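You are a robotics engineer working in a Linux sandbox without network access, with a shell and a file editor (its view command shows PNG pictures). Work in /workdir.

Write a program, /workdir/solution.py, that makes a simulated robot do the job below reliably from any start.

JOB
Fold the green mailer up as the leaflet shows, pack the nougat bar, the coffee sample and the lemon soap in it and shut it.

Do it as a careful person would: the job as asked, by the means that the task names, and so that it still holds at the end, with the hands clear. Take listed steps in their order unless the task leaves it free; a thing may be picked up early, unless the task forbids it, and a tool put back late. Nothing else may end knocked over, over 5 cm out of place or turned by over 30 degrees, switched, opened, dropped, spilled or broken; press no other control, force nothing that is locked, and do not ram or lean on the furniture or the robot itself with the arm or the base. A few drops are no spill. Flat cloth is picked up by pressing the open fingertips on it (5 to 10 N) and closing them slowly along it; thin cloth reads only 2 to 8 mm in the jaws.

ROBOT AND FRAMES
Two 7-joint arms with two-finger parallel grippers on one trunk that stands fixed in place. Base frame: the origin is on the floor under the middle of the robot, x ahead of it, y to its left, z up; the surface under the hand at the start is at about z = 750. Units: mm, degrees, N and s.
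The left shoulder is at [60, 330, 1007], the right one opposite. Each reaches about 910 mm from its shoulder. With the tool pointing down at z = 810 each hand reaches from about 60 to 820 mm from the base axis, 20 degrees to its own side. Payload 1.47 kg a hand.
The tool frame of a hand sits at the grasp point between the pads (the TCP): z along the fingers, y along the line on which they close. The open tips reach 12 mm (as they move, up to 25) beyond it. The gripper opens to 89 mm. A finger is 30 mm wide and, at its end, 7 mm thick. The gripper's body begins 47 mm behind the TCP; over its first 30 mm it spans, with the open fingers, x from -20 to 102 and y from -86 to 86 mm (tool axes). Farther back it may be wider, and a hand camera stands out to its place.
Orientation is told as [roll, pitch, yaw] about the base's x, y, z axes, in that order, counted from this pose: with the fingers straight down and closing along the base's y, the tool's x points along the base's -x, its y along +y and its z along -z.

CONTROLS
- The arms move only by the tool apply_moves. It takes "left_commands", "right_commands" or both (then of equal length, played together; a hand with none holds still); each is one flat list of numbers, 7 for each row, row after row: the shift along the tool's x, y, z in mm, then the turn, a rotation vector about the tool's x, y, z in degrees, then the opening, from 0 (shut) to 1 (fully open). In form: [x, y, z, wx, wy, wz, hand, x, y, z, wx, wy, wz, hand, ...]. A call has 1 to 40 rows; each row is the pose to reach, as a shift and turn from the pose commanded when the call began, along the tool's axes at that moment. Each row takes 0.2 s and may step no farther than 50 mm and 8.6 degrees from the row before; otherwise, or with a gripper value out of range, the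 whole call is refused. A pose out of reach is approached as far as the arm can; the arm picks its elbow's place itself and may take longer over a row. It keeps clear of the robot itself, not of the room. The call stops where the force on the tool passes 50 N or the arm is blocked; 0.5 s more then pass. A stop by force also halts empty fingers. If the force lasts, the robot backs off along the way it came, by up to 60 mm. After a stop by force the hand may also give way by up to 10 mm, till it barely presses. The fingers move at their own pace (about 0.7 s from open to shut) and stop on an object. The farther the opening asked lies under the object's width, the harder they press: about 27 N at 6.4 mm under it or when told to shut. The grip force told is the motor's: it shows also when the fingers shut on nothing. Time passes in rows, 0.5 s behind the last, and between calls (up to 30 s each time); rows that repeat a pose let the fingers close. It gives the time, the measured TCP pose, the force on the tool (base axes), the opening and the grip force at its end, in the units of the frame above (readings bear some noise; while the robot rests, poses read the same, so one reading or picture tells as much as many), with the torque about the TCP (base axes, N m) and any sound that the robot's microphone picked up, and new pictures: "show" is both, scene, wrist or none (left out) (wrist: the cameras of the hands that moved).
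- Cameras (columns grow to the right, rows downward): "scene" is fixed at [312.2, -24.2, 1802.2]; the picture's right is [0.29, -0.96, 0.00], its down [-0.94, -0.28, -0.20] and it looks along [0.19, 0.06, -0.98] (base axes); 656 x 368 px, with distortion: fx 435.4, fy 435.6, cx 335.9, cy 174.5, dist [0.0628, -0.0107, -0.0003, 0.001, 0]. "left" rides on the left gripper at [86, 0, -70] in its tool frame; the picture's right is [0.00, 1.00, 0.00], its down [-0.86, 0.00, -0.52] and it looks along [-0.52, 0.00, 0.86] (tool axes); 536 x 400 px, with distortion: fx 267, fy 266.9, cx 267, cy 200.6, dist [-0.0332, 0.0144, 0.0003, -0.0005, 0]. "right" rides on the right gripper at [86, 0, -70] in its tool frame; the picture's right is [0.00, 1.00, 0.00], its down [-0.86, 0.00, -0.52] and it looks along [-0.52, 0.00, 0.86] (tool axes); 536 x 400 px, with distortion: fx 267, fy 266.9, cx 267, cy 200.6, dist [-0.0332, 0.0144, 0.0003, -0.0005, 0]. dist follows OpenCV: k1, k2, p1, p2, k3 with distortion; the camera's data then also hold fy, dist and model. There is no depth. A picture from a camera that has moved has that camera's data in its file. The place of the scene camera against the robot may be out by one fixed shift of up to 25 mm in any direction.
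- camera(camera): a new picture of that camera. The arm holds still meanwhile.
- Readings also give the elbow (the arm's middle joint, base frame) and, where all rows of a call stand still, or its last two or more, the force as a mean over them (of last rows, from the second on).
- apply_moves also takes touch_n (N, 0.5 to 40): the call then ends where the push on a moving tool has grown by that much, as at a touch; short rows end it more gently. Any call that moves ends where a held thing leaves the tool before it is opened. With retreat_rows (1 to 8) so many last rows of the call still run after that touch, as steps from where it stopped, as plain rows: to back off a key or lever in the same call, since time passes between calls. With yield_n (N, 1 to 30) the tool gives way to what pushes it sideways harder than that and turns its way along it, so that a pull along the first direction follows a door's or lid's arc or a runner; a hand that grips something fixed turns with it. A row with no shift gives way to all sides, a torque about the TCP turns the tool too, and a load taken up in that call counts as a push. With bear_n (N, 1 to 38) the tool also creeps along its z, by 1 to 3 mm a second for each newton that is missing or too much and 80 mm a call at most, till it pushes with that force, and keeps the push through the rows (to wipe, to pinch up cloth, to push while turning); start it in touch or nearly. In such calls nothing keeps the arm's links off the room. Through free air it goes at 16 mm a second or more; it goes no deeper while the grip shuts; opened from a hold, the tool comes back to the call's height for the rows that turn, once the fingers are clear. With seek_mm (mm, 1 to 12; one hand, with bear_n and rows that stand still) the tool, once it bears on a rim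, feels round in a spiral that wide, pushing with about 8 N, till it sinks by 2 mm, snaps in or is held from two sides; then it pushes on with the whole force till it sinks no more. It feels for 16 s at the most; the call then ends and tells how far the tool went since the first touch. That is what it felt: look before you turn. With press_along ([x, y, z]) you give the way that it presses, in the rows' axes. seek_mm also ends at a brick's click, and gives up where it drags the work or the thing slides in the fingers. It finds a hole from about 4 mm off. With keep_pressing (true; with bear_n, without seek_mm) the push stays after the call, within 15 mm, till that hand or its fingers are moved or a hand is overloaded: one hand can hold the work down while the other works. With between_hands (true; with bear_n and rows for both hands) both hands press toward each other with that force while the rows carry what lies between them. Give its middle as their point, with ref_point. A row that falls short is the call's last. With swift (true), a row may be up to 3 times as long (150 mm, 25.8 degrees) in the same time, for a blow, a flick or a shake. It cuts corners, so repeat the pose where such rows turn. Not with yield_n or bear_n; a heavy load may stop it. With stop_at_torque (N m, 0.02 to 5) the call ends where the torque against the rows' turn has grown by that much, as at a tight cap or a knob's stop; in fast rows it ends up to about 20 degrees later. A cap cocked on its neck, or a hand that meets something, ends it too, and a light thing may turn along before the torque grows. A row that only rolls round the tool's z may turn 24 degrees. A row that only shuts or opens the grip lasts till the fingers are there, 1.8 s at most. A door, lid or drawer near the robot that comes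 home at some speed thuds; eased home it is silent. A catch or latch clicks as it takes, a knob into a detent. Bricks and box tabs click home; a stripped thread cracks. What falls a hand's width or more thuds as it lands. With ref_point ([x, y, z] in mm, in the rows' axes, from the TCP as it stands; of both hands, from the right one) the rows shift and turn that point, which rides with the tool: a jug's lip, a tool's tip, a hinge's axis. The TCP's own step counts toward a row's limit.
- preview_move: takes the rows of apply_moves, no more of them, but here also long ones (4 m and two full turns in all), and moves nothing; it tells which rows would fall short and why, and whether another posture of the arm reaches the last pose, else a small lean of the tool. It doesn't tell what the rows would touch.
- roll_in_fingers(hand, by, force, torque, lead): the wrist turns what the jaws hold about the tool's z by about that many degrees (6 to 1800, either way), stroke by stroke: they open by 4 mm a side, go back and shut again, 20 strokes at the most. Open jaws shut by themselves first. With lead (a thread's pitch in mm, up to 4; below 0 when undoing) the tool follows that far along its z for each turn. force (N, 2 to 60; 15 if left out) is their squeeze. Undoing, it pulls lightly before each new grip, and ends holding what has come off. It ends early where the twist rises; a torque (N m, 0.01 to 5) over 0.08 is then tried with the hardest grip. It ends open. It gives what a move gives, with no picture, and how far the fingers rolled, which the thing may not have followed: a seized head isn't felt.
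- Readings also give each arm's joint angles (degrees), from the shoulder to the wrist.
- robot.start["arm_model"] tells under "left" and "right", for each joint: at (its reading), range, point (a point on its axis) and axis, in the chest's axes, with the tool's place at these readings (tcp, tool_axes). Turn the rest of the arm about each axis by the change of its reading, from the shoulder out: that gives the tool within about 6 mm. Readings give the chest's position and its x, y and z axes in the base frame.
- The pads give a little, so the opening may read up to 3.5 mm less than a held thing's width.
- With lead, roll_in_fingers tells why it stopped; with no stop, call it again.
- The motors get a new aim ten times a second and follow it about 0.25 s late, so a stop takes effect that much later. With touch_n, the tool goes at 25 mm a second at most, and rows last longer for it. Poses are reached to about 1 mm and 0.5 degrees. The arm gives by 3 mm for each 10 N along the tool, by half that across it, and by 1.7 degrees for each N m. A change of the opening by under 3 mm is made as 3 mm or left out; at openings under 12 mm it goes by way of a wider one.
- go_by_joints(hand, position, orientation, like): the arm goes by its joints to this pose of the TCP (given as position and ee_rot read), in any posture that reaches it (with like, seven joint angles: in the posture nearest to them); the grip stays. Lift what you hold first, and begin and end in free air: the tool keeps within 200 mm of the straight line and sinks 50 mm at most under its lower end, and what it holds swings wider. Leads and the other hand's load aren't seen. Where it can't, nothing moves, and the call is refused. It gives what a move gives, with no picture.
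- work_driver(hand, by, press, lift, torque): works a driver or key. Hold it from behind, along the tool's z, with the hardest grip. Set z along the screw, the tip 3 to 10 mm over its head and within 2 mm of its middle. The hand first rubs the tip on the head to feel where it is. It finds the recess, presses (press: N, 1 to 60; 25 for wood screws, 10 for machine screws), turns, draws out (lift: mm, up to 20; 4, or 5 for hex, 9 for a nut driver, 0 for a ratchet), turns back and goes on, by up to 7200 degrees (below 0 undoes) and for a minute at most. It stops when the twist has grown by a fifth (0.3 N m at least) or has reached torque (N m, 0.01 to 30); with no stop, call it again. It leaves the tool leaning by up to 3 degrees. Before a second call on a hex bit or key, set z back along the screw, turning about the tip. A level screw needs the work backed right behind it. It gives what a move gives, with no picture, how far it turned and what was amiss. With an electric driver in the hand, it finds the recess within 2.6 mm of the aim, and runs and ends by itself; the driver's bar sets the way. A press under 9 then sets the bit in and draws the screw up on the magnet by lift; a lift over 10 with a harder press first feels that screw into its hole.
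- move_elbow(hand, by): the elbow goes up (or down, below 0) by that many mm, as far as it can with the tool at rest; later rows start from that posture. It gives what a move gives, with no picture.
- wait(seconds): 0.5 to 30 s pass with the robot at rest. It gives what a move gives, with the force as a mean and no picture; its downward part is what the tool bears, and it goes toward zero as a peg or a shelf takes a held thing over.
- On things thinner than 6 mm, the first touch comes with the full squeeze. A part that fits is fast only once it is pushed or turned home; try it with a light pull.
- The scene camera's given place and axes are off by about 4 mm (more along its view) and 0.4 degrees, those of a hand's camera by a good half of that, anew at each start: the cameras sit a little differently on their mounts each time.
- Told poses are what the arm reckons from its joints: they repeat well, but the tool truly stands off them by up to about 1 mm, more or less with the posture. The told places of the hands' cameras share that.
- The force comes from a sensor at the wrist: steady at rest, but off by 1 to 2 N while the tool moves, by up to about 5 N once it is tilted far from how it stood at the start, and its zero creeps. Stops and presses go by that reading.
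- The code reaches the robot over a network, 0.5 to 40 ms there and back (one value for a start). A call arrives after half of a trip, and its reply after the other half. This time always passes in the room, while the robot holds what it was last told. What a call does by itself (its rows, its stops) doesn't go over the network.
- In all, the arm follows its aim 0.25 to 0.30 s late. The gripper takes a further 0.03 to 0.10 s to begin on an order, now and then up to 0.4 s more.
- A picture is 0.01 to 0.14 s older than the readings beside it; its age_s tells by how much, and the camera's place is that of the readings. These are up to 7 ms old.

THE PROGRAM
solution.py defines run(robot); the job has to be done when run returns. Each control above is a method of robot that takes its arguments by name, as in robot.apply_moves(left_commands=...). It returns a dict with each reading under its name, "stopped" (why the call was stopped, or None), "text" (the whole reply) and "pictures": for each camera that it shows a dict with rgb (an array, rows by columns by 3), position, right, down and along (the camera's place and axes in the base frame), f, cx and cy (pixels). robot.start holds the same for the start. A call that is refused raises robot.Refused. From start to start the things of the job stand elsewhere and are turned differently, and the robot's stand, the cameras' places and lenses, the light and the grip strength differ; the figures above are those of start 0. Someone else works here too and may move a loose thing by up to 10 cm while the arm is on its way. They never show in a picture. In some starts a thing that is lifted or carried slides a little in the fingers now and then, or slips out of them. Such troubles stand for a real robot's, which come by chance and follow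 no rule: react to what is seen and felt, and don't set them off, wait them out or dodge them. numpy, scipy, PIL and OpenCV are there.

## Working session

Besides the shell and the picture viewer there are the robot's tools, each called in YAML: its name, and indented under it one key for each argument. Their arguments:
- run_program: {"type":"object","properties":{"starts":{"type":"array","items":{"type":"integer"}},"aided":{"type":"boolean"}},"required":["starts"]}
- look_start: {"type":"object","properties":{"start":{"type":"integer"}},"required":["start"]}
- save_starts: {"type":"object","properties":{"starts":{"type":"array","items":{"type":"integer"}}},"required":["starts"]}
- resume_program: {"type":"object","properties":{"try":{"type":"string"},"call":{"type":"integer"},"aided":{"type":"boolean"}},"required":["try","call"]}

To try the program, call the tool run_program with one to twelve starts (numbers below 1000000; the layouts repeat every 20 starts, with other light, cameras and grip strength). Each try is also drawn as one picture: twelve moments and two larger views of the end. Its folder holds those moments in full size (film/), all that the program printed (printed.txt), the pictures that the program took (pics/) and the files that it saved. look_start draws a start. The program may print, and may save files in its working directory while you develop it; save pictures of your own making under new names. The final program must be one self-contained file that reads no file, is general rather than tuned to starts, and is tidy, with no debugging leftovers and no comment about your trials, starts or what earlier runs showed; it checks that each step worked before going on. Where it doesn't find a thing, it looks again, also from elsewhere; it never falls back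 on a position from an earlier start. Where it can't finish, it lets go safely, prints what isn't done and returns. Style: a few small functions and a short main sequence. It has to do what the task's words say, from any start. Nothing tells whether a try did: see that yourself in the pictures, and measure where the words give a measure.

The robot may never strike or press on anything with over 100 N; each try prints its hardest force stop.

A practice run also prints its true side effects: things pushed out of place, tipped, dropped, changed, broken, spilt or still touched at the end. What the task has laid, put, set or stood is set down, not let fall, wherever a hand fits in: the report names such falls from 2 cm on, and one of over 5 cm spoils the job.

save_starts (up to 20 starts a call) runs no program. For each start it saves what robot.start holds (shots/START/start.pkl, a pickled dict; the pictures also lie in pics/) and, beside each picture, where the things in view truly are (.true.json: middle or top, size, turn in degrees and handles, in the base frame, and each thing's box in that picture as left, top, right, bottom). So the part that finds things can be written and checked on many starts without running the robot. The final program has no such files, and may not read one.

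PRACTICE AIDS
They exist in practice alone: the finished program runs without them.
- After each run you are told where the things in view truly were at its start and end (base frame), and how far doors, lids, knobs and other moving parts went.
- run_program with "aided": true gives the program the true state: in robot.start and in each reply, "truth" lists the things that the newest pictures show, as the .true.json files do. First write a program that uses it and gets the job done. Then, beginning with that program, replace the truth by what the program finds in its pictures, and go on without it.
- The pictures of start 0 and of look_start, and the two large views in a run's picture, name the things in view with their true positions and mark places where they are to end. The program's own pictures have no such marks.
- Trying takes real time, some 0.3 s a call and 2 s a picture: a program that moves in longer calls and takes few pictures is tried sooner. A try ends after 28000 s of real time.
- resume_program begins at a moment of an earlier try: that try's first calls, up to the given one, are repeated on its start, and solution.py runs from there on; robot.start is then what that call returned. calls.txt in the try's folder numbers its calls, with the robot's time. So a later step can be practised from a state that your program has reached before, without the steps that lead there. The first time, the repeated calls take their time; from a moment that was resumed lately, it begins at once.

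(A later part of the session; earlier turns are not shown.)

```bash
cd /workdir; ls; ls dev; cat dev/D; cat dev/F; cat dev/Q; cat dev/pack.py
```

```text
__pycache__
dev
dev_ctx5a
old
pics
runs
shots
solution.py
start0
v
B
C
D
F
L
M
Q
R
S.py
T.py
V
clear.py
core.py
dbg.py
e1.py
e10.py
e11.py
e12.py
e13.py
e14.py
e15.py
e16.py
e17.py
e18.py
e19.py
e2.py
e20.py
e21.py
e3.py
e4.py
e5.py
e6.py
e7.py
e8.py
e9.py
final_v1.py.txt
flow.py
from.py
geo.py
ik.py
lib0.py
lib1.py
lid.py
main.py
mock.py
model.py
ortho.py
pack.py
pack_v1.txt
post.py
prim.py
see.py
shut.py
study.py
sub.py
t1.py
t10.py
t11.py
t12.py
t13.py
t14.py
t15.py
t2.py
t20.py
t21.py
t22.py
t23.py
t3.py
t4.py
t5.py
t6.py
t7.py
t8.py
t9.py
#!/bin/bash
# dev build with simulated drops: dev/D prefix "{'nougat bar':[120]}"
cd /workdir; dev/M $1 ${3:-99} 1; python3 -c "import sys; print(open('dev/e21.py').read() % sys.argv[1])" "$2" >> solution.py; python3 -m py_compile solution.py
#!/bin/bash
cd /workdir/dev; cat core.py see.py prim.py lid.py flow.py pack.py main.py > ../solution.py; python3 -m py_compile ../solution.py
#!/bin/bash
cd /workdir; r=$(ls -d runs/* | tail -1); grep "^==\|DROPPED\|^[a-z_]*: \|^The\|ITEM\|!!\|FAIL\|^DONE\|^NOTE" $r/log.txt | grep -v "^lower_lid.*left the\|^let_go.*left the" | cut -c1-130; tail -5 $r/printed.txt


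PLACES = {'nougat bar': (0, -6, 3, 180), 'coffee sample': (31, -2, 21, 270), 'lemon soap': (-33, -2, 21, 270)}
INSIDE = np.array([85, 57])
LANE = -11


def hover(h, x, y, heading, width):
    """Brings the open fingers over an item, one to each side of it."""
    u, v, _ = h.own(x, y)
    cam = (h.side * (heading - h.rig.shape['heading']) + 25) % 180 + 65
    h.to((None, None, max(h.tip()[2], 140))).to((u, v, 140), cam=cam, lean=(0, 0), grip=min(1, (width + 18) / FULL)).go()


def pick(h, size):
    """Feels for what the item lies on and grips just above that; tells whether it is held."""
    h.to((None, None, 70), step=25).go()
    h.to((None, None, -3), step=4).go(touch_n=4)
    h.to(by=(0, 0, 3)).to(grip=(size - 4) / FULL, rows=3).to(rows=3).go()
    return h.read('finger_force') > 3.5


def set_apart(h, name, view, x, y, heading):
    """Where no finger fits between an item and its neighbour, takes it by its ends and moves it aside."""
    (length, width), axes = SIZES[name], turn(0, 0, heading)[:2, :2]
    if length > FULL - 10:
        return False
    for other in list(PLACES)[list(PLACES).index(name) + 1:]:
        score, *place, _ = search_item(view, h.rig.mounts[view.name], other, h.rig.top)
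        along, across = np.subtract(place, (x, y)) @ axes
        lack = (width + SIZES[other][1]) / 2 + 28 - abs(across)
        if score > .42 and abs(along) < 55 and lack > 0:
            hover(h, x, y, heading + 90, length)
            if pick(h, length):
                u, v, _ = h.own(*(x, y) - np.copysign(lack + 12, across) * axes[:, 1])
                h.to(by=(0, 0, 8), step=4).to((u, v, None), step=10).go()
                h.to((None, None, 0), step=2).go(touch_n=2.5)
            h.to(grip=1, rows=3).to((None, None, 140), step=15).go()
            hover(h, x, y, heading, width)
            return True
    return False


def sight(g, name):
    """Brings the nearer hand over an item, lined up with it. Looks round anew where it isn't found."""
    views = g.overview
    for _ in range(9):
        score, x, y, heading = max(search_item(v, g.mounts[v.name], name, g.top) for v in views)
        if score < .42:
            rest(*g.hands)
            views = views_around(g, STATIONS)
            rest(*g.hands)
            continue
        h = g.right if y < g.shape['y'] else g.left
        settled = len(views) == 1 and np.hypot(*(h.tip() - h.own(x, y))[:2]) < 25
        hover(h, x, y, heading, SIZES[name][1])
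        if settled and not set_apart(h, name, views[0], x, y, heading):
            return h
        views = [g.view(h.name)]
    raise Failed(f'the {name} is not found')


def set_down(h, name, by_ends=False):
    """Runs the queued rows with the item in the fingers and lowers it onto its place, unless it slips out before.

    An item held by its ends may be on its edge; it is tipped so that it comes to lie flat.
    """
    u, v, z, cam = PLACES[name]
    h.holding = True
    h.to((0, LANE, 82)).to(cam=cam - 90 * by_ends).to((h.side * u, v, 78), lean=(30 * by_ends, 0))
    if not h.to((None, None, 55), step=12).go():
        h.to((None, None, z), step=2.5).go(touch_n=2.5)
    h.holding = False


def fetch(g, name):
    """Takes the item low to the tray and lengthwise over its side wall, in front of the wing; gives the hand used."""
    h = sight(g, name)
    if pick(h, SIZES[name][1]):
        set_down(h.to((None, None, 40), step=12).to((215, LANE, 40), cam=180).to((175, LANE, 82)), name)
    return h


def retake(h, name, u, v, askew):
    """Lifts an item that fell into the tray, with the fingers closing along the nearest wall, and sets it down anew."""
    length, width = SIZES[name]
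    by_ends = bool(length < FULL - 10 and abs(v) > 27)
    lined_up = np.clip((PLACES[name][3] + h.side * askew - 135) % 180 + 135, 165, 285)
    size, cam = (length, 270) if by_ends else (width, 180 if u > 45 else lined_up)
    room = INSIDE - abs(turn(0, 0, cam)[:2, :2]) @ (18, size / 2 + 17)
    h.to((120, -20, 150), cam=cam).to((*np.clip((u, v), -room, room), 140), grip=min(1, (size + 20) / FULL)).go()
    if pick(h, size):
        set_down(h.to((None, None, 82), step=12), name, by_ends)


def look_in(h, name):
    """Looks into the tray from above; tells how clearly the item shows there, its u and v, and how far it is askew."""
    g, (_, _, z, cam) = h.rig, PLACES[name]
    h.to((None, -25, 150), lean=(0, 0)).to((0, -20, 150), cam=270, grip=1).go()
    view, inside = g.view(h.name), (abs((GRID - g.origin[:2]) @ g.axes[:2, :2]) < INSIDE).all(2)
    score, x, y, heading = max(search_item(view, g.mounts[h.name], name, inside, height) for height in (z + 14, 48))
    return score, *g.right.own(x, y)[:2], (heading - g.shape['heading'] - cam) % 180 - 90


def pack(g, name):
    """Goes on till the item is seen at its place, clear of where the wings and the tuck flap come down."""
    h = g.right
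    for _ in range(5):
        score, u, v, askew = look_in(h, name)
        rest(*g.hands)
        if score > .42 and (abs(np.subtract((u, v), PLACES[name][:2])) < 14).all() and abs(askew) < 20:
            return
        if score > .2:
            h = g.right if u > 0 else g.left
            retake(h, name, abs(u), v, askew)
        else:
            h = fetch(g, name)
        lost, beside = h.read('finger_force') < 3.5, 35 < h.tip()[0] < 200
        h.to(grip=min(1, h.grip + .11), rows=3).to((None, None, 90), step=15).to((None, None, 150)).go()
        if lost:
            print(f'The {name} is out of the fingers too soon.')
        if lost and beside:
            observe(*g.hands)
            slide_tray(g.left if h is g.right else g.right, g.shape['y'] + 100 * h.side)
    raise Failed(f'the {name} is not at its place in the tray')
```

```bash
cd /workdir; cat dev/e21.py; cat dev/main.py; cat dev/core.py
```

```text
# ---- experiment: drop items on their way
DROP=%s
_fetch=fetch
def fetch(g, name):
    if not DROP.get(name): return _fetch(g,name)
    h, (u, _, _, cam) = sight(g, name), PLACES[name]; u*=h.side
    lane=LANE; cam=180; u=0
    if not pick(h, SIZES[name][1]): return h
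    h.holding = True
    slipped=h.to((None, None, 40), step=12).to((215, lane, 40), cam=cam).to((175, lane, 82)).go(); h.holding=False
    if slipped: return h
    at=DROP[name].pop(0)
    h.to((at+70,lane,82)).to((at,lane,82),step=35.01); k=len(h.rows); h.to((max(u,at-45),lane,82),step=35.01,rows=2)
    h.rows=h.rows[:k]+[(p,R,gr+.1) for p,R,gr in h.rows[k:]]; h.go()
    h.to(rows=3).go(); h.rig.view(h.name); h.rig.view('scene'); t=_T[name]
    print('DROPPED',name,at,'at',f3(h.own(*t['centre'])),'yaw',t['yaw'],'tilt',t['tilt'])
    return h


def clear_hands(g):
    """Lets go of whatever is held and takes both hands up, the higher one first."""
    for h in sorted(g.hands, key=lambda h: -h.tip()[2]):
        h.rows, h.holding = [], False
        h.find_aim()
        with suppress(Failed, g.robot.Refused):
            h.to(grip=min(1, h.read('opening') / FULL + .1), rows=3).go()
            h.to((None, None, max(h.tip()[2], 130)), step=5).go(touch_n=20)
        with suppress(Failed, g.robot.Refused):
            rest(h)


def attempt(g, step, *args, tries=4):
    for left in range(tries)[::-1]:
        try:
            return step(*args)
        except (Failed, g.robot.Refused) as trouble:
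            print(f'{step.__name__}: {trouble}')
            clear_hands(g)
            if not left:
                raise


def steps(g):
    yield look_round, g
    yield raise_walls, g
    for step in (fold_ears, fold_side, fold_wing):
        near, far = by_nearness(g)
        yield step, far, near
        yield step, near, far
    yield fold_tuck, *by_nearness(g)
    for name in PLACES:
        yield pack, g, name
    yield shut, g


def run(robot):
    g = Rig(robot)
    try:
        for step in steps(g):
            attempt(g, *step)
    except (Failed, robot.Refused) as trouble:
        print(f'The job is not done: {trouble}')
import re
from contextlib import suppress

import cv2
import numpy as np
from scipy.spatial.transform import Rotation as Rot

UP = np.array([0., 0., 1.])
DOWN_AXES = np.diag([-1., 1., -1.])
FULL = 88.8
TABLE = 750.
SWIVEL = .5


class Failed(Exception):
    """A step that could not be done."""


def turn(*rotvec):
    return Rot.from_rotvec(rotvec, degrees=True).as_matrix()


def attitude(A):
    """Heading of the camera side and lean of the top, for tool axes in a hand's own frame."""
    top = -A[:, 2]
    lean = top[:2] * np.degrees(np.arccos(min(1, top[2]))) / max(np.hypot(*top[:2]), 1e-9)
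    x = turn(lean[1], -lean[0], 0) @ A[:, 0]
    return np.degrees(np.arctan2(x[1], x[0])), lean


def tilted(cam, *turns):
    """The cam and lean of a tool that points down and is then turned by each rotation vector in order."""
    A = turn(0, 0, cam) @ np.diag([1., -1., -1.])
    for rotvec in turns:
        A = turn(*rotvec) @ A
    heading, lean = attitude(A)
    return dict(cam=cam + (heading - cam + 180) % 360 - 180, lean=list(lean))


def tip_length(grip):
    """How far the fingertips reach beyond the TCP."""
    return np.interp(grip * FULL, [0, 8, 18, 31, 44, 58, 71.3, 80, 89],
                     [24.5, 25, 25.2, 24.8, 23.8, 21.6, 18.4, 15.7, 12])


def on_tip(point, grip):
    """Tool coordinates of a fingertip point: (x, which finger: -1, 1, or 0 for midway)."""
    return np.array([point[0], point[1] * (grip * FULL / 2 + 3.2), tip_length(grip)])


class Hand:
    """One arm, steered in the mailer's frame (u to the hand's own side, v toward the lid, z above the table).

    A pose is a place for a point of the fingertips, the heading of the camera side (0 outward, 90 toward
    the lid), the lean of the tool's top toward u and v, and the grip.
    """

    def __init__(self, rig, name):
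        self.rig, self.name, self.side = rig, name, 1 if name == 'right' else -1
        self.mirror = np.diag([self.side, 1., 1.])
        self.flip = np.diag([1., self.side, 1.])
        self.grip = min(1., self.read('opening') / FULL)
        self.rows, self.aim, self.unsure, self.holding, self.clicks = [], None, True, False, 0

    def read(self, what):
        return np.array(self.rig.last[f'{self.name}_{what}'], float)

    def pose(self):
        return self.read('position'), Rot.from_euler('xyz', self.read('ee_rot'), degrees=True).as_matrix() @ DOWN_AXES

    def own(self, x, y, z=TABLE):
        """A point of the base frame in this hand's frame."""
        return self.mirror @ self.rig.axes.T @ ([x, y, z] - self.rig.origin)

    def force(self):
        return self.mirror @ self.rig.axes.T @ self.read('ft_force')

    def find_aim(self):
        """After a stop or a press, reckons the commanded pose: where the hand would stand without its load."""
        p, R = self.pose()
        force = R.T @ self.read('ft_force')
        self.unsure = np.linalg.norm(force) > 3
        self.aim = p - self.unsure * R @ (force * [.15, .15, .3]), R

    def state(self, p, R, grip, point):
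        A = self.mirror @ self.rig.axes.T @ R @ self.flip
        at = self.mirror @ self.rig.axes.T @ (p - self.rig.origin) + A @ on_tip(point, grip)
        cam, lean = attitude(A)
        cut = -70 - self.side * self.rig.shape['heading']
        return np.r_[at, (cam - cut) % 360 + cut, lean]

    def tip(self, point=(0, 0)):
        return self.state(*self.pose(), self.read('opening') / FULL, point)[:3]

    def placed(self, q, grip, point):
        A = turn(-q[5], q[4], 0) @ turn(0, 0, q[3]) @ np.diag([1., -1., -1.])
        p = q[:3] - A @ on_tip(point, grip)
        return self.rig.origin + self.rig.axes @ self.mirror @ p, self.rig.axes @ self.mirror @ A @ self.flip

    def to(self, at=None, by=(0, 0, 0), cam=None, lean=None, grip=None, point=(0, 0), step=35, swing=7.5, rows=1):
        """Queues a straight move; what is left out stays as it is."""
        if self.unsure and not self.rows:
            self.find_aim()
        p, R, grip0 = self.rows[-1] if self.rows else (*self.aim, self.grip)
        grip = grip0 if grip is None else grip
        a = self.state(p, R, grip0, point)
        b = a.copy()
        for i, x in enumerate([*(at or [None] * 3), cam, *(lean or [None] * 2)]):
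            b[i] = a[i] if x is None else x
        b[:3] += by
        angle = np.linalg.norm(b[3:] - a[3:])
        n = int(np.ceil(max(rows, np.linalg.norm(b[:3] - a[:3]) / step, angle / swing) - 1e-6))
        for k in np.arange(1, n + 1) / n:
            between = grip0 + k * (grip - grip0)
            self.rows.append((*self.placed(a + k * (b - a), between, point), between))
        return self

    def go(self, press=None, **options):
        if press is not None:
            options['press_along'] = (self.aim[1].T @ self.rig.axes @ self.mirror @ press / np.linalg.norm(press)).tolist()
        return self.rig.play(**options)

    def bridge(self, row):
        """Rows from where the hand stopped to a row of its way."""
        (p0, R0), (p, R, grip) = self.aim, row
        rest = Rot.from_matrix(R0.T @ R).as_rotvec(degrees=True)
        return [(p0 + k * (p - p0), R0 @ turn(*k * rest), grip) for k in (.25, .5, .75)]

    def commands(self, rows):
        p0, R0 = self.aim
        return {self.name + '_commands': [float(x) for p, R, grip in rows for x in (
            *R0.T @ (p - p0), *Rot.from_matrix(R0.T @ R).as_rotvec(degrees=True), np.clip(grip, 0, 1))]}

    def home(self):
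        return 440, -self.side * max(270, 230 - self.side * self.rig.shape['y']), TABLE + 290

    def ease(self, swivel=SWIVEL):
        """Goes home by the joints, into a posture that leaves each of them room; swivel brings the elbow inward."""
        like = np.array([11, -18, -2, 124, -1, 74, 10]) + swivel * np.array([-37, 0, 32, 0, 12, 0, -11])
        self.rig.last = self.rig.robot.go_by_joints(hand=self.name, position=list(self.home()), orientation=[0, 0, 180], like=like.tolist())
        self.find_aim()

    def limber(self, swivels):
        """At home, takes the first of these postures from which the arm can follow its queued rows."""
        for swivel in swivels:
            self.ease(swivel)
            rows = self.rows[::-(len(self.rows) // 40 + 1)][::-1]
            if 'fall short' not in self.rig.robot.preview_move(**self.commands(rows))['text']:
                break
        return self


class Rig:
    """Both hands and the mailer's frame."""

    def __init__(self, robot):
        self.robot, self.last = robot, robot.start
        self.shape = dict(x=450., y=0., heading=0.)
        self.mounts = {name: np.r_[np.zeros(6), .5] for name in ('left', 'right', 'scene')}
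        self.left, self.right = Hand(self, 'left'), Hand(self, 'right')
        self.hands = self.left, self.right

    @property
    def origin(self):
        return np.array([self.shape['x'], self.shape['y'], TABLE])

    @property
    def axes(self):
        return turn(0, 0, self.shape['heading'] - 90)

    def view(self, camera):
        return View(camera, self.robot.camera(camera=camera)['pictures'][camera])

    def play(self, **options):
        """Runs the queued rows of both hands; tells whether a touch or a lost load ended them early."""
        todo = {h: h.rows for h in self.hands if h.rows}
        n = max(map(len, todo.values()))
        for h in todo:
            todo[h], h.rows = h.rows + h.rows[-1:] * (n - len(h.rows)), []
        for _ in range(20):
            commands = {name: rows for h in todo for name, rows in h.commands(todo[h][:40]).items()}
            self.last = self.robot.apply_moves(**commands, **options)
            why = self.last['stopped'] or ''
            lost = 'left the tool' in why and any(f'{h.name} hand' in why for h in todo)
            ended = re.search(r'row (\d+)', why or self.last['text'].partition('out of reach')[2])
            for h in todo:
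                h.clicks += self.last['text'].count('click')
                *h.aim, h.grip = todo[h][:40][-1]
                if why or ended or 'bear_n' in options or h.unsure:
                    h.find_aim()
                    h.unsure |= 'keep_pressing' in options
            if why and (any(h.holding for h in todo) if lost else options):
                return True
            if why and not lost:
                raise Failed(why)
            done = int(ended.group(1)) - lost if ended else 40
            if done >= len(todo[h]):
                return False
            todo = {h: h.bridge(todo[h][done]) * bool(ended) + todo[h][done:] for h in todo}
        raise Failed('a move is out of reach')
```

```bash
cd /workdir; cat dev/prim.py; cat dev/pack_v1.txt; cat dev/C; dev/C 092
```

```text
NOSE, HEEL = (15, 0), (-15, 0)  # the edges of the fingertips toward and away from the camera


def rest(*hands):
    """Takes the hands up and aside, so that their next job starts from a known posture."""
    for h in hands:
        h.to(list(h.own(*h.home())), by=(0, 120 * max(h.pose()[1][0, 2], 0), 0))
    h.go()
    for h in hands:
        h.ease()


def hold(h, u, v, cam, lean, grip, force, point, z=3, high=130):
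    """Comes down from above and keeps the card pressed on the table."""
    h.to((u, v, high), cam=cam, lean=lean, grip=grip, point=point).to((u, v, z + 6), point=point).go()
    h.to(by=(0, 0, -12), step=2).go(touch_n=2)
    h.to(rows=6).go(press=-UP, bear_n=force, keep_pressing=True)


def hold_floor(h):
    hold(h, 44, -4, 0, (20, 0), .4, 30, NOSE)


def let_go(h, z=130):
    h.to(by=(0, 0, 8), step=4).to((None, None, z)).go()


def lift_edge(h, edge, cam, lead=1):
    """Raises a flat edge a little: the leading finger lifts it by friction, the other then takes it over lower down."""
    first, second = (15, lead), (15, -lead)
    d = np.array([np.cos(np.radians(cam)), np.sin(np.radians(cam)), 0])
    across = lead * np.cross(d, UP)
    start, roll = np.r_[edge, 0] + 25.4 * across - 9 * d, -12.5 * across[:2]
    h.to([*start[:2], 60], cam=cam + 7 * lead, lean=(0, 0), grip=.5, point=first).to([*start[:2], 6], point=first).go()
    h.to(by=(0, 0, -11), step=2).go(touch_n=2)
    for _ in range(12):
        if h.force() @ d > -2.5 and (h.tip(first) - start) @ d < 20:
            h.to(rows=3).go(press=d, bear_n=4)
    h.to(rows=2).go(press=d, bear_n=6.5)
    h.to(by=13 * UP, lean=list(roll), point=first, step=3, swing=3).go(press=d, bear_n=6.5)
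    h.to(cam=cam - 2.5 * lead, point=first, swing=2).to(cam=cam - 7 * lead, point=second, swing=2).go(press=d, bear_n=6.5)
    return second, roll


def scoop(h):
    """Gets both fingers under the flat front edge. The wrist keeps to the middle between the shoulders."""
    d = np.array([0, 1, 0])
    finger, roll = lift_edge(h, (45, -114), 90, 1 if abs(h.rig.shape['y']) < 90 else -1)
    h.to(by=(0, 4, 15), lean=(roll[0], -25), point=finger, step=2, swing=3).go(press=d, bear_n=4)
    h.to(by=(0, 2, 5), cam=90, lean=(0, -45), point=finger, swing=3).go()
    if h.force()[1] < -6.5 or h.tip(NOSE)[1] > -82:
        raise Failed('the fingers are not under the front edge')


def around(v0, sense, radius, angle, off=1.5):
    """(v, z) of a point on the outer face of a wall that rises from the crease at v0."""
    c, s = np.cos(np.radians(angle)), np.sin(np.radians(angle))
    return v0 + sense * (radius * c + off * s), 1.5 + radius * s - off * c


def crease_back(a, b):
    """Hand a lifts the floor against the back wall that b holds. Then b rocks the floor down, which raises the lid."""
    scoop(a)
    a.to((45, -100, 26), point=NOSE, step=4)
    for t in (15, 30, 45, 60, 72, 85):
        a.to((50, *around(59, -1, 150, t)), point=NOSE, step=10)
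    a.go()
    for t in (70, 50, 30):
        a.to((50, *around(59, -1, 150, t)), point=NOSE, step=20)
    a.to((55, -100, 23), grip=.3, point=NOSE, step=20).go()
    let_go(b, 70)
    b.to((40, *around(59, -1, 48, 60, -3)), lean=(0, 0), grip=.7, point=HEEL)
    for t in (45, 30, 15):
        b.to((40, *around(59, -1, 48, t, -2)), point=HEEL, step=6)
    b.go()
    b.to((40, 12, 0), point=HEEL, step=3).go(touch_n=12)
    b.to(rows=6).go(press=-UP, bear_n=30, keep_pressing=True)


def flatten(h, sense, point):
    """Bears on a wall that leans inward until it lies nearly flat, and keeps it there."""
    for force in (22, 26, 30, 33, *[36] * 8):
        h.to(rows=6).go(press=np.array([0, -.45 * sense, -1]), bear_n=force)
        if h.tip(point)[2] < 18:
            break
    h.to(rows=4).go(press=-UP, bear_n=16, keep_pressing=True)


def raise_front(a):
    a.to((56, -82, 25), point=NOSE, step=3)
    for t in (70, 90, 105):
        a.to((54, *around(-59, -1, 42, t)), lean=(4, -40), point=NOSE, step=5)
    a.to((52, *around(-59, -1, 38, 120, 5)), lean=(0, -45), grip=.4, point=HEEL, step=5)
    a.to((52, *around(-59, -1, 45, 133)), lean=(0, -50), point=HEEL, step=3).go()
    flatten(a, -1, HEEL)


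def behind(u, radius, angle):
    """Where the middle of the shut fingertips is when they lie against the back wall or the lid from behind."""
    t = np.radians(angle)
    return u, *around(59, 1, radius, angle, 1.5 + 6.5 * np.sin(t) + 15 * abs(np.cos(t)))


def raise_back(b):
    """Reaches under the raised lid from the side, swings it up, and bears the back wall down toward the floor."""
    b.to((200, 100, 150), cam=180, lean=(30, 0), grip=0)
    b.to((105, behind(0, 203, 26)[1], 140), lean=(75, 0)).to(behind(100, 203, 26)).to(behind(58, 203, 26), step=20).go()
    for t in (40, 55, 70, 85, 100, 110):
        b.to(behind(58, 203, t), step=18)
    b.go()
    b.to((45, *around(59, 1, 175, 110, 8)), lean=(30, 15)).to((10, *around(59, 1, 130, 110, 7)), lean=(10, 25))
    b.to((-45, *around(59, 1, 52, 110, 7)), lean=(6, 30), step=15).go()
    for t in (122, 135):
        b.to((-45, *around(59, 1, 52, t, 4)), step=4)
    b.go()
    flatten(b, 1, (0, 0))


def release_walls(a, b):
    for t in (150, 135, 120, 105, 90):
        a.to((52, *around(-59, -1, 45, t, 1.5 + max(0, 30 * np.sin(np.radians(130 - t))))), point=HEEL, rows=3)
        b.to((-45, *around(59, 1, 50, t, 7)), rows=3)
    a.to(by=(0, -25, 10)).to((60, -100, 90), lean=(0, -20)).to((110, -60, 150), lean=(10, 0))
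    b.to((-30, 90, 44), lean=(15, 30)).to((40, 118, 40), lean=(22, 27)).to((200, 135, 50), lean=(30, 15))
    b.to((210, 20, 150), cam=90, lean=(10, 0)).go()


def fold_ear(h, sense):
    """Sweeps the front (-1) or back (1) ear round till it nearly lies on its wall, as it springs back by half."""
    if sense > 0:
        way, end, back = [(180, 118, 70, 30, 0), (130, 118, 13, 30, 0), (130, 104, 13, 30, 0), (141, 68, 13, 22, 0)], 38, -22
    else:
        way, end, back = [(124, 126, 75, 0, 18), (124, 126, 13, 0, 18), (124, 104, 13, 0, 14), (141, 68, 13, 5, 8)], 32, 8
    way += [(143, 54, 13, 14, 0), (138, 40, 13, 20, 0), (126, 27, 13, 20, 0), (108, 18, 13, 20, 0),
            (80, 18, 17, 20, back / 2), (62, 27, 21, 18, back), (54, end, 21, 18, back)]
    for step, (u, v, z, *lean) in zip([35, 12] + [7] * len(way), way):
        h.to((u, sense * v, z), cam=0, lean=lean, grip=0, step=step)
    h.go()
    h.to((56, sense * 8, 24), lean=(18, back / 3), step=7).to((68, sense * 5, 76), step=7).to((150, 0, 110), lean=(15, 0)).go()


def on_flap(outer, inner, radius):
    """(u, z) on the outer face of the inner wall, for the outer wall's angle and the bend of its top."""
    angles = np.radians(outer + np.array([0, inner / 2, inner, inner - 90]))
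    return (93.2, 1.5) + (58.2, 6.6, radius, 1.5) @ np.c_[np.cos(angles), np.sin(angles)]


def crease_side(h):
    """Pushes the flat side flap's edge inward, so that it buckles where the inner wall begins."""
    finger, _ = lift_edge(h, (213, 0), 180)
    h.to(by=(-4, 0, 8), lean=(0, 0), point=finger, step=2, swing=3).go()
    for t in (30, 45, 60, 75, 88):
        u, z = on_flap(0, t, 56) - (0, 11)
        h.to((u, 0 if t > 30 else None, z), cam=180, point=NOSE if t > 30 else finger, step=4, swing=3)
    h.go()
    h.to((185, 0, 36), point=NOSE, step=10).to((215, 0, 25), point=NOSE, step=10).to((230, 0, 70), point=NOSE).go()


def close_side(h):
    """One finger raises the outer wall by the inner one and takes that over the ears; both end astride the two."""
    def pose(lean, back):
        return tilted(90, (back, 0, 0), (0, lean, 0))
    h.to((240, 16, 200)).to((240, 16, 120)).to((240, 16, 50), grip=0, **pose(36, 20))
    h.to((222, 16, 16)).to((190, 16, 17), step=8, **pose(42, 22))
    for outer, inner, lean, width in ((0, 62, 45, 0), (8, 78, 45, 0), (25, 80, 50, 30), (45, 80, 54, 58), (62, 82, 54, 62),
                                      (78, 85, 45, 59), (86, 95, 33, 57), (88, 112, 18, 50), (90, 135, 5, 38), (90, 158, 0, 24)):
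        u, z = on_flap(outer, inner, 40 if inner < 130 else 35)
        h.to((u - 3.2 * np.cos(np.radians(lean)), 16, z + 3.2 * np.sin(np.radians(lean))), grip=width / FULL,
             point=(0, -1), step=6, **pose(lean, 38 if outer else 30))
    h.to((91, 16, 26), grip=24 / FULL, rows=5)
    h.limber((3, 2, 1) if h.side * h.rig.shape['y'] > 70 else (1, 2, 3)).go()


def lock_side(h):
    """The fingers pinch the tabs over their slots, then let them drop while the palm bears on the doubled wall."""
    for force in (22, 22, 28, 28, 34, 34):
        h.to(grip=26 / FULL, rows=2).to(rows=7).go(press=-UP, bear_n=18)
        h.to(rows=4).to(grip=0, rows=3).to(rows=4).go(press=-UP, bear_n=7)
        if h.read('opening') < 5:
            break
        h.to(by=(np.clip((h.force()[0] + 4) / 3.2, -3, 3), 0, 0), rows=4).go(press=-UP, bear_n=7)
        if h.read('opening') < 11:
            h.to(rows=4).to(grip=13 / FULL).to(rows=4).to(grip=20 / FULL, rows=3).go(press=-UP, bear_n=force)
            h.to(rows=6).go(press=-UP, bear_n=max(32, force + 4))
        if h.clicks >= 2:
            break
    h.to(by=(0, 0, 10), grip=.35, step=4).to(by=(0, -10, 70)).to((210, -10, 170), lean=(-8, -38)).go()


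PLACES = {'nougat bar': (0, 0, 3, 180), 'coffee sample': (31, 0, 21, 270), 'lemon soap': (-33, 0, 21, 270)}


def hover(h, x, y, heading, width):
    """Brings the open fingers over an item, one to each side of it."""
    u, v, _ = h.own(x, y)
    cam = (h.side * (heading - h.rig.shape['heading']) + 25) % 180 + 65
    h.to((None, None, max(h.tip()[2], 140))).to((u, v, 140), cam=cam, lean=(0, 0), grip=min(1, (width + 18) / FULL)).go()


def pick(h, width):
    """Feels for what the item lies on and grips just above that; tells whether it is held."""
    h.to((None, None, 34), step=25).go()
    h.to((None, None, -3), step=4).go(touch_n=4)
    h.to(by=(0, 0, 3)).to(grip=(width - 4) / FULL, rows=3).to(rows=3).go()
    return h.read('finger_force') > 3.5


def set_apart(h, name, view, x, y, heading):
    """Where no finger fits between an item and its neighbour, takes it by its ends and moves it aside."""
    (length, width), axes = SIZES[name], turn(0, 0, heading)[:2, :2]
    if length > FULL - 10:
        return False
    for other in list(PLACES)[list(PLACES).index(name) + 1:]:
        score, *place, _ = search_item(view, h.rig.mounts[view.name], other, h.rig.top)
        along, across = np.subtract(place, (x, y)) @ axes
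        lack = (width + SIZES[other][1]) / 2 + 28 - abs(across)
        if score > .42 and abs(along) < 55 and lack > 0:
            hover(h, x, y, heading + 90, length)
            if pick(h, length):
                u, v, _ = h.own(*(x, y) - np.copysign(lack + 12, across) * axes[:, 1])
                h.to(by=(0, 0, 8), step=4).to((u, v, None), step=10).go()
                h.to((None, None, 0), step=2).go(touch_n=2.5)
            h.to(grip=1, rows=3).to((None, None, 140), step=15).go()
            hover(h, x, y, heading, width)
            return True
    return False


def sight(g, name):
    """Brings the nearer hand over an item, lined up with it. Looks round anew where it isn't found."""
    views = g.overview
    for _ in range(9):
        score, x, y, heading = max(search_item(v, g.mounts[v.name], name, g.top) for v in views)
        if score < .42:
            rest(*g.hands)
            views = views_around(g, STATIONS)
            rest(*g.hands)
            continue
        h = g.right if y < g.shape['y'] else g.left
        if 88 < h.own(x, y)[0] < 190:
            observe(*g.hands)
            slide_tray(g.hands[h is g.left], y + 220 * h.side)
        settled = len(views) == 1 and np.hypot(*(h.tip() - h.own(x, y))[:2]) < 25
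        hover(h, x, y, heading, SIZES[name][1])
        if settled and not set_apart(h, name, views[0], x, y, heading):
            return h
        views = [g.view(h.name)]
    raise Failed(f'the {name} is not found')


def carry(h, u, v, z, cam):
    """Takes the held item low to the tray, over its side wall in front of the wing, and down till it rests."""
    h.holding = True
    h.to((None, None, 40), step=12).to((215, -25, 40), cam=cam).to((175, -25, 82)).to((u, -25, 82)).to((u, v, 78))
    if not h.to((u, v, z + 22), step=12).go():
        h.to((u, v, z), step=2).go(touch_n=2.5)
    h.holding = False


def likeness(h, name, z):
    """Looks into the tray from above; tells how much like the item its content looks."""
    g = h.rig
    h.to((None, -25, 150)).to((0, -20, 150), cam=270, grip=1).go()
    inside = (abs((GRID - g.origin[:2]) @ g.axes[:2, :2]) < (62, 38)).all(2)
    return search_item(g.view(h.name), g.mounts[h.name], name, inside, z + 9)[0]


def pack(g, name):
    (u, v, z, cam), width = PLACES[name], SIZES[name][1]
    rest(*g.hands)
    h = sight(g, name)
    if pick(h, width):
        carry(h, h.side * u, v, z, cam)
    over_tray, held = abs(h.tip()[0]) < 130, h.read('finger_force') > 3.5
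    h.to(grip=max(h.grip, (width + 6) / FULL), rows=3).to((None, None, 90), step=15).to((None, None, 150)).go()
    if not (over_tray and likeness(h, name, z) > (.25 if held else .42)):
        raise Failed(f'the {name} is not in the tray')
#!/usr/bin/env python3
"resume points of a run: stage -> call"
import sys,glob,re
r=sorted(glob.glob('/workdir/runs/'+(sys.argv[1] if sys.argv[1:] else '')+'*'))[-1]
C=[l.split() for l in open(r+'/calls.txt') if l[0].isdigit()]
print(r.split('/')[-1],*[f'{l.split()[2]}:{max([c[0] for c in C if abs(float(c[1])-float(l.split()[3]))<.06 and c[3]!="camera"],key=int,default=0)}' for l in open(r+'/log.txt') if l[:2]=='=='])
092_start108 pack:279 pack:313
```

```bash
cd /workdir; cat dev/lid.py; cat dev/flow.py
```

```text
def on_lid(u, along, off, back):
    """A place along the lid from its hinge and off its inner face, while the lid leans so far behind upright."""
    c, s = np.cos(np.radians(back)), np.sin(np.radians(back))
    return u, 59 + along * s - off * c, 59.5 + along * c + off * s


def hold_wall(h, spot, at=(90, -5, 36), grasp=tilted(90, (42, 0, 0))):
    """Takes the tray by a wall, which squares it to the hand, and slides it to a new place."""
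    h.to((*at[:2], 110), grip=.45, **grasp).to(at, step=15).to(grip=0, rows=5).to(rows=2).go()
    if not 1.5 < h.read('opening') < 14:
        raise Failed('the wall is not in the fingers')
    h.rig.shape.update(zip(POSE, spot))
    h.to(at, step=8, swing=3, **grasp).go()


def leave_wall(h):
    h.to(grip=.4, rows=3).to(by=(0, 0, 45), step=15).to((150, -10, 130), lean=(0, -20)).go()
    rest(h)


def bend_wing(h):
    """Pinches the wing and turns it about its crease, leaning the lid back meanwhile to keep the wrist in reach."""
    def pose(bend, back, out=0):
        t, r = np.radians(bend), 24 + .82 * out
        return dict(at=on_lid(81 + r * np.cos(t), 76 + .57 * out, r * np.sin(t), back), point=NOSE,
                    **tilted(180, (0, 55, 0), (0, 0, -bend), (-back, 0, 0)))
    h.to(grip=.7, **pose(0, 27, 80)).to(**pose(0, 27), step=15).to(grip=0, rows=5).to(rows=2).go()
    for bend in range(10, 141, 10):
        h.to(**pose(bend, np.interp(bend, (0, 80, 140), (27, 45, 38))), swing=5.5)
    h.go()
    for bend in range(125, 79, -15):
        h.to(**pose(bend, np.interp(bend, (80, 110, 140), (35, 41, 38))))
    h.to(grip=.25, rows=3).to(**pose(80, 35, 70), step=15).go()


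def squeeze_wing(h):
    """Forks the lid's edge from behind and squeezes the wing nearly flat on the lid, till it keeps a right angle."""
    def pose(u, off, swing, width):
        return dict(at=on_lid(u, 64, off, 27), point=(15, 1), grip=width / FULL, **tilted(180, (0, 55, 0), (0, 0, swing), (-27, 0, 0)))
    h.to(**pose(170, -30, 15, 46)).to(**pose(110, -45, 32, 46)).to(**pose(72, -36, 32, 46), step=15)
    h.to(**pose(72, -5, 32, 46), step=6).to(**pose(60, -5, 14, 36), swing=3).to(**pose(47, -5, 0, 30), swing=3, step=6)
    h.to(**pose(47, -5, 0, 11), rows=4).to(rows=3).go()
    h.rig.last = h.rig.robot.wait(seconds=4)
    h.to(**pose(50, -5, 0, 34), rows=4).to(**pose(100, -8, 10, 40), step=8).to(**pose(160, -10, 10, 40)).go()


def bend_tuck(h):
    """Pinches the tuck flap by its end and turns it about its crease; tells whether it stayed in the fingers."""
    def pose(bend, back, radius=14):
        t = np.radians(bend)
        return dict(at=on_lid(35, 115.6 + radius * np.cos(t), radius * np.sin(t), back), **tilted(180, (bend - back, 0, 0)))
    h.to(by=(0, 0, 70), grip=1).to(**pose(0, 22, 75)).to(**pose(0, 22), step=20).to(grip=0, rows=6).to(rows=2).go()
    for bend in range(16, 129, 16):
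        h.to(**pose(bend, 22 + .42 * bend), swing=5)
    h.go()
    bent = h.read('opening') > 1.5
    for bend in (112, 96, 80, 64):
        h.to(**pose(bend, 4 + .56 * bend))
    h.to(grip=.4, rows=3).to(**pose(64, 40, 90), step=20).go()
    return bent


def lower_lid(h):
    """The rear finger brings the lid down; the front finger bends the tuck flap in behind the front wall."""
    rear = (0, -1)

    def ride(slope, along, width, **options):
        return h.to(on_lid(10, along, -1.5 - 3.2 * np.sin(np.radians(slope)), slope - 90), grip=width / FULL, point=rear, **options)
    h.to((10, 153, 250), cam=0, lean=(0, 0), grip=.9, point=rear).to((10, 153, 150), point=rear, step=20)
    h.to((10, 100, 150), point=rear, step=10).go()
    for slope in (100, 90, 80, 70, 62, 55, 48, 40, 30):
        ride(slope, 95, 76, step=6)
    h.go()
    for slope, along, width, rows in ((30, 82, 61, 4), (30, 50, 55, 7), (24, 50, 55, 3), (17, 50, 57, 3), (10, 65, 72, 5), (3, 95, 60, 6)):
        ride(slope, along, width, rows=rows).go()
    ride(-1, 95, 60, step=1.5).to(rows=3).go()
    h.to(by=(0, 0, 30), step=5).to(by=(0, 0, 100)).go()


MOUNT = np.array([2, 2, 2.5, .2, .2, .2, .3])
STATIONS = (170, 30, 10), (225, 120, 90), (225, 30, 225)
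OUTLINE = np.concatenate(RIMS)[::2, 0, 0, :2]


def locate(g, views, spreads):
    """Updates the mailer's shape from these views; tells whether the model then suits them."""
    for pose in (POSE, dict(x=45, y=45, heading=10)):
        loose = {**pose, **spreads}
        shape, count = fit(views, scan(views, g.shape, loose, g.mounts), loose, g.mounts, (8, 5, 4, 3))
        card, bare = overlap(views, shape, g.mounts)
        if count > 40 and bare < .04 * card:
            g.shape = {name: value for name, value in shape.items() if name not in g.mounts}
            return True
    return False


def observe(*hands, **expected):
    """Looks at the mailer from the sides. Creases named get an expected angle and spread and are measured."""
    g = hands[0].rig
    loose = {name: (g.shape.get(name, 0), spread) for name, spread in (('front', 3), ('back', 3), ('lid', 5))}
    expected = {**loose, **{name.replace('_', ' '): value for name, value in expected.items()}}
    g.shape.update({name: angle for name, (angle, _) in expected.items()})
    for place in ((175, 10, 210), (215, -20, 290)):
        for h in hands:
            h.to((max(h.tip()[0], 110), 10, 200)).to(place, cam=15, lean=(0, 0), grip=1)
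        g.play()
        if locate(g, [g.view(h.name) for h in hands], {name: spread for name, (_, spread) in expected.items()}):
            return
    raise Failed('the mailer is not seen as expected')


def views_around(g, stations):
    views = []
    for u, v, cam in stations:
        for h in g.hands:
            h.to((u, v, 270), cam=cam, lean=(0, 0), grip=1)
        g.play()
        views += [g.view(h.name) for h in g.hands]
    return views


def survey(g, stations, **tuned):
    """Finds the flat blank and tunes the named cameras on it; gives the views taken."""
    for _ in range(3):
        g.shape['heading'] = 0
        views = views_around(g, stations)
        found, score = search_blank(views, g.mounts)
        shape, count = fit(views, found, {**POSE, **tuned}, g.mounts)
        if count > 200 and all(bare < .04 * card for card, bare in (overlap([v], shape, shape) for v in views)):
            g.mounts = {name: shape.pop(name) for name in g.mounts}
            g.shape = shape
            return views
        g.shape.update(found if score > .3 else dict(x=450, y=0))
        stations = STATIONS
    raise Failed('the flat mailer is not found')


def crowding(g, pose, points, margin):
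    """How badly points of the flat blank, at this x, y and heading, press on the boards or on the leaflet behind."""
    places = points @ turn(0, 0, pose[2] - 90)[:2, :2].T + pose[:2]
    room = sample(g.room, (places[None, :, ::-1] - GRID[0, 0, ::-1]) / CELL)[0]
    return (np.maximum(margin - np.minimum(room, g.edge + 460 + margin - places[:, 0]), 0) ** 2).sum()


def choose_spot(g, depths, points, y=0):
    """A pose square to the table's edge and one of these depths from it: in easy reach, with room for these points."""
    spots = [np.array([g.edge + x, g.shape['y'] + shift, 0]) for x in depths for shift in range(-160, 161, 4)]
    return min(spots, key=lambda s: crowding(g, s, points, 38) + .05 * (s[1] - y) ** 2 + .1 * (s[0] - 430) ** 2)


def next_pose(g, start, goal):
    """A pose on the blank's way to the goal, which bends round the boards; a long way goes in parts."""
    k = np.linspace(0, 1, 13)[1:, None]
    ways = [start + k * (goal - start) + np.sin(np.pi * k) * (x, y, t * start[2])
            for x in range(-45, 31, 15) for y in range(-45, 46, 15) for t in (-.3, 0, .3)]
    way = min(ways, key=lambda w: sum(crowding(g, p, OUTLINE, 20) for p in w) + np.square(np.diff(w, axis=0)).sum())
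    return way[(abs(way - start) < (60, 60, 36)).all(1)][-1]


def drag(g, start, move):
    """Both hands press on the blank and stroke it by a shift and turn. They go farther than that, as they slip."""
    def stroke(k, z=None, **options):
        g.shape.update(zip(POSE, start + k * move - (0, 0, start[2] + move[2] / 2)))
        for h in g.hands:
            h.to((122, 0, z), cam=0, lean=(0, 0), grip=.15, **options)
    for z, step in ((None, 35), (20, 35), (5, 8), (-.5, 2)):
        stroke(-.2, z, step=step)
    g.play()
    for h in g.hands:
        h.to(by=(0, 0, np.clip((h.force()[2] - 8) / 2.5, -3, 3)))
    for k in np.linspace(-.2, 1.2, 11)[1:]:
        stroke(k)
    g.play(touch_n=25)
    for h in g.hands:
        h.to((None, None, 12), step=6).to((150, 0, 200))
    g.play()
    g.shape.update(zip(POSE, start + move))


def look_round(g):
    """Finds the blank, the table's edge and the boards."""
    g.shape = search_blank([View(*picture) for picture in g.robot.start['pictures'].items()], g.mounts)[0]
    for h in g.hands:
        h.ease()
    g.overview = survey(g, STATIONS, left=MOUNT, right=MOUNT)
    g.edge, g.top, g.room = surroundings(g.overview, g.mounts, g.shape['y'])
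    g.spot = choose_spot(g, range(135, 151, 5), OUTLINE)
    rest(*g.hands)


def place_blank(g):
    for _ in range(14):
        survey(g, STATIONS[:1])
        start = np.array([g.shape[k] for k in POSE])
        if (abs(start - g.spot) < (7, 8, 2.5)).all():
            return rest(*g.hands)
        drag(g, start, next_pose(g, start, g.spot) - start)
    raise Failed('the blank does not slide into place')


def sided(h, **expected):
    return {f'{h.name}_{name}': value for name, value in expected.items()}


def by_nearness(g):
    return g.hands if g.shape['y'] > 0 else g.hands[::-1]


def check(g, trouble, **least):
    """Fails unless the creases named were seen bent at least so far."""
    if any(g.shape[name.replace('_', ' ')] < angle for name, angle in least.items()):
        raise Failed(trouble)


def raise_walls(g):
    place_blank(g)
    near, far = by_nearness(g)
    far.to((130, -60, 150), cam=90)
    near.to((100, 60, 150), cam=90).go()
    hold(near, 0, 106, 90, (0, 12), 1, 20, NOSE, high=90)
    crease_back(far, near)
    raise_front(far)
    near.to(by=(0, 0, 8), step=4).to((60, 40, 110))
    observe(near, front=(150, 12), back=(25, 12), lid=(0, 8))
    check(g, 'the lid has not come off the table', back=15)
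    raise_back(near)
    release_walls(far, near)
    rest(near, far)
    observe(near, far, front=(92, 8), back=(88, 8), lid=(-22, 12),
            **{f'{h.name}_{ear}': (-40, 15) for h in g.hands for ear in ('front_ear', 'back_ear')})
    check(g, 'the front and back walls do not stand', front=70, back=70)


def fold_ears(h, other):
    g = h.rig
    hold_floor(other)
    observe(h)
    for sense, ear in ((-1, 'front'), (1, 'back')):
        if g.shape[f'{h.name} {ear} ear'] < 55:
            fold_ear(h, sense)
    observe(h, **sided(h, front_ear=(80, 20), back_ear=(80, 20)))
    let_go(other)
    rest(h, other)
    check(g, f'the {h.name} ears are not folded in', **sided(h, front_ear=55, back_ear=55))


def make_room(h, other):
    """Slides the tray by its front wall to where hand h has room beside its flap."""
    g = h.rig
    span = np.arange(-95 if other.clicks >= 2 else -205, 256, 10)
    spot = choose_spot(g, range(135, 231, 5), np.array([(h.side * u, v) for u in span for v in (-45, 0, 45)]), 30 * h.side)
    if np.linalg.norm(spot - [g.shape[k] for k in POSE]) > 15:
        rest(other)
        hold_wall(h, spot, (35, -59, 33), dict(cam=0, lean=(0, 0)))
        h.to(grip=.4, rows=3).to(by=(0, 0, 60), step=15).go()
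        observe(h, other)


def fold_side(h, other):
    g = h.rig
    flap = [f'{h.name} {name}' for name in ('outer', 'top', 'inner')]
    if h.clicks < 2:
        observe(h, other, **{name: (g.shape[name], 20) for name in flap if name in g.shape})
        make_room(h, other)
        hold_floor(other)
        observe(h)
        if sum(g.shape.get(name, 0) for name in flap) < 20:
            crease_side(h)
            observe(h, **sided(h, top=(10, 10), inner=(40, 14)))
            check(g, f'the {h.name} flap has not buckled', **sided(h, inner=15))
        rest(h)
        g.shape.update(zip(flap, (45, 40, 70)))
        close_side(h)
        lock_side(h)
        rest(h)
        let_go(other)
        rest(other)
    if h.clicks < 2:
        raise Failed(f'the {h.name} wall has not clicked home')
    g.shape.update(dict.fromkeys([*flap, h.name + ' front ear', h.name + ' back ear', 'front', 'back'], 89.5))


def tray_spot(g, y=0):
    return choose_spot(g, [max(400 - g.edge, 75)], 1.1 * RIMS[0][:, 0, 0, :2], y)


def fold_wing(h, other):
    g = h.rig
    observe(h, other)
    rest(h, other)
    hold_wall(other, tray_spot(g))
    if g.shape.get(h.name + ' wing', 0) < 45:
        bend_wing(h)
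    squeeze_wing(h)
    rest(h)
    leave_wall(other)
    observe(h, other, lid=(-32, 8), **sided(h, wing=(98, 20)))
    check(g, f'the {h.name} wing is not bent', **sided(h, wing=84))


def fold_tuck(h, other):
    g = h.rig
    rest(h, other)
    hold_wall(other, (g.shape['x'], g.shape['y'], 0))
    bent = bend_tuck(h)
    rest(h)
    leave_wall(other)
    if not bent:
        raise Failed('the tuck flap was not in the fingers')
    observe(h, other, lid=(-35, 10), tuck=(60, 3))


def slide_tray(h, y):
    """Slides the tray along the table toward this y, unless it is there."""
    g = h.rig
    spot = tray_spot(g, y)
    if (abs(spot - [g.shape[k] for k in POSE]) > (15, 15, 5)).any():
        rest(*g.hands)
        hold_wall(h, spot)
        leave_wall(h)
        observe(*g.hands)
    rest(*g.hands)


def shut(g):
    left, right = g.hands
    observe(left, right, lid=(g.shape['lid'], 6))
    slide_tray(left, 0)
    left.to((170, -20, 130), cam=0).go()
    hold(left, 90.5, -24, 0, (24, 0), .48, 25, HEEL, z=65)
    lower_lid(right)
    let_go(left, 120)
    rest(left, right)
    observe(left, right, lid=(88, 12), tuck=(90, 1), left_wing=(90, 1), right_wing=(90, 1))
    rest(left, right)
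    check(g, 'the lid is not shut', lid=83)
```

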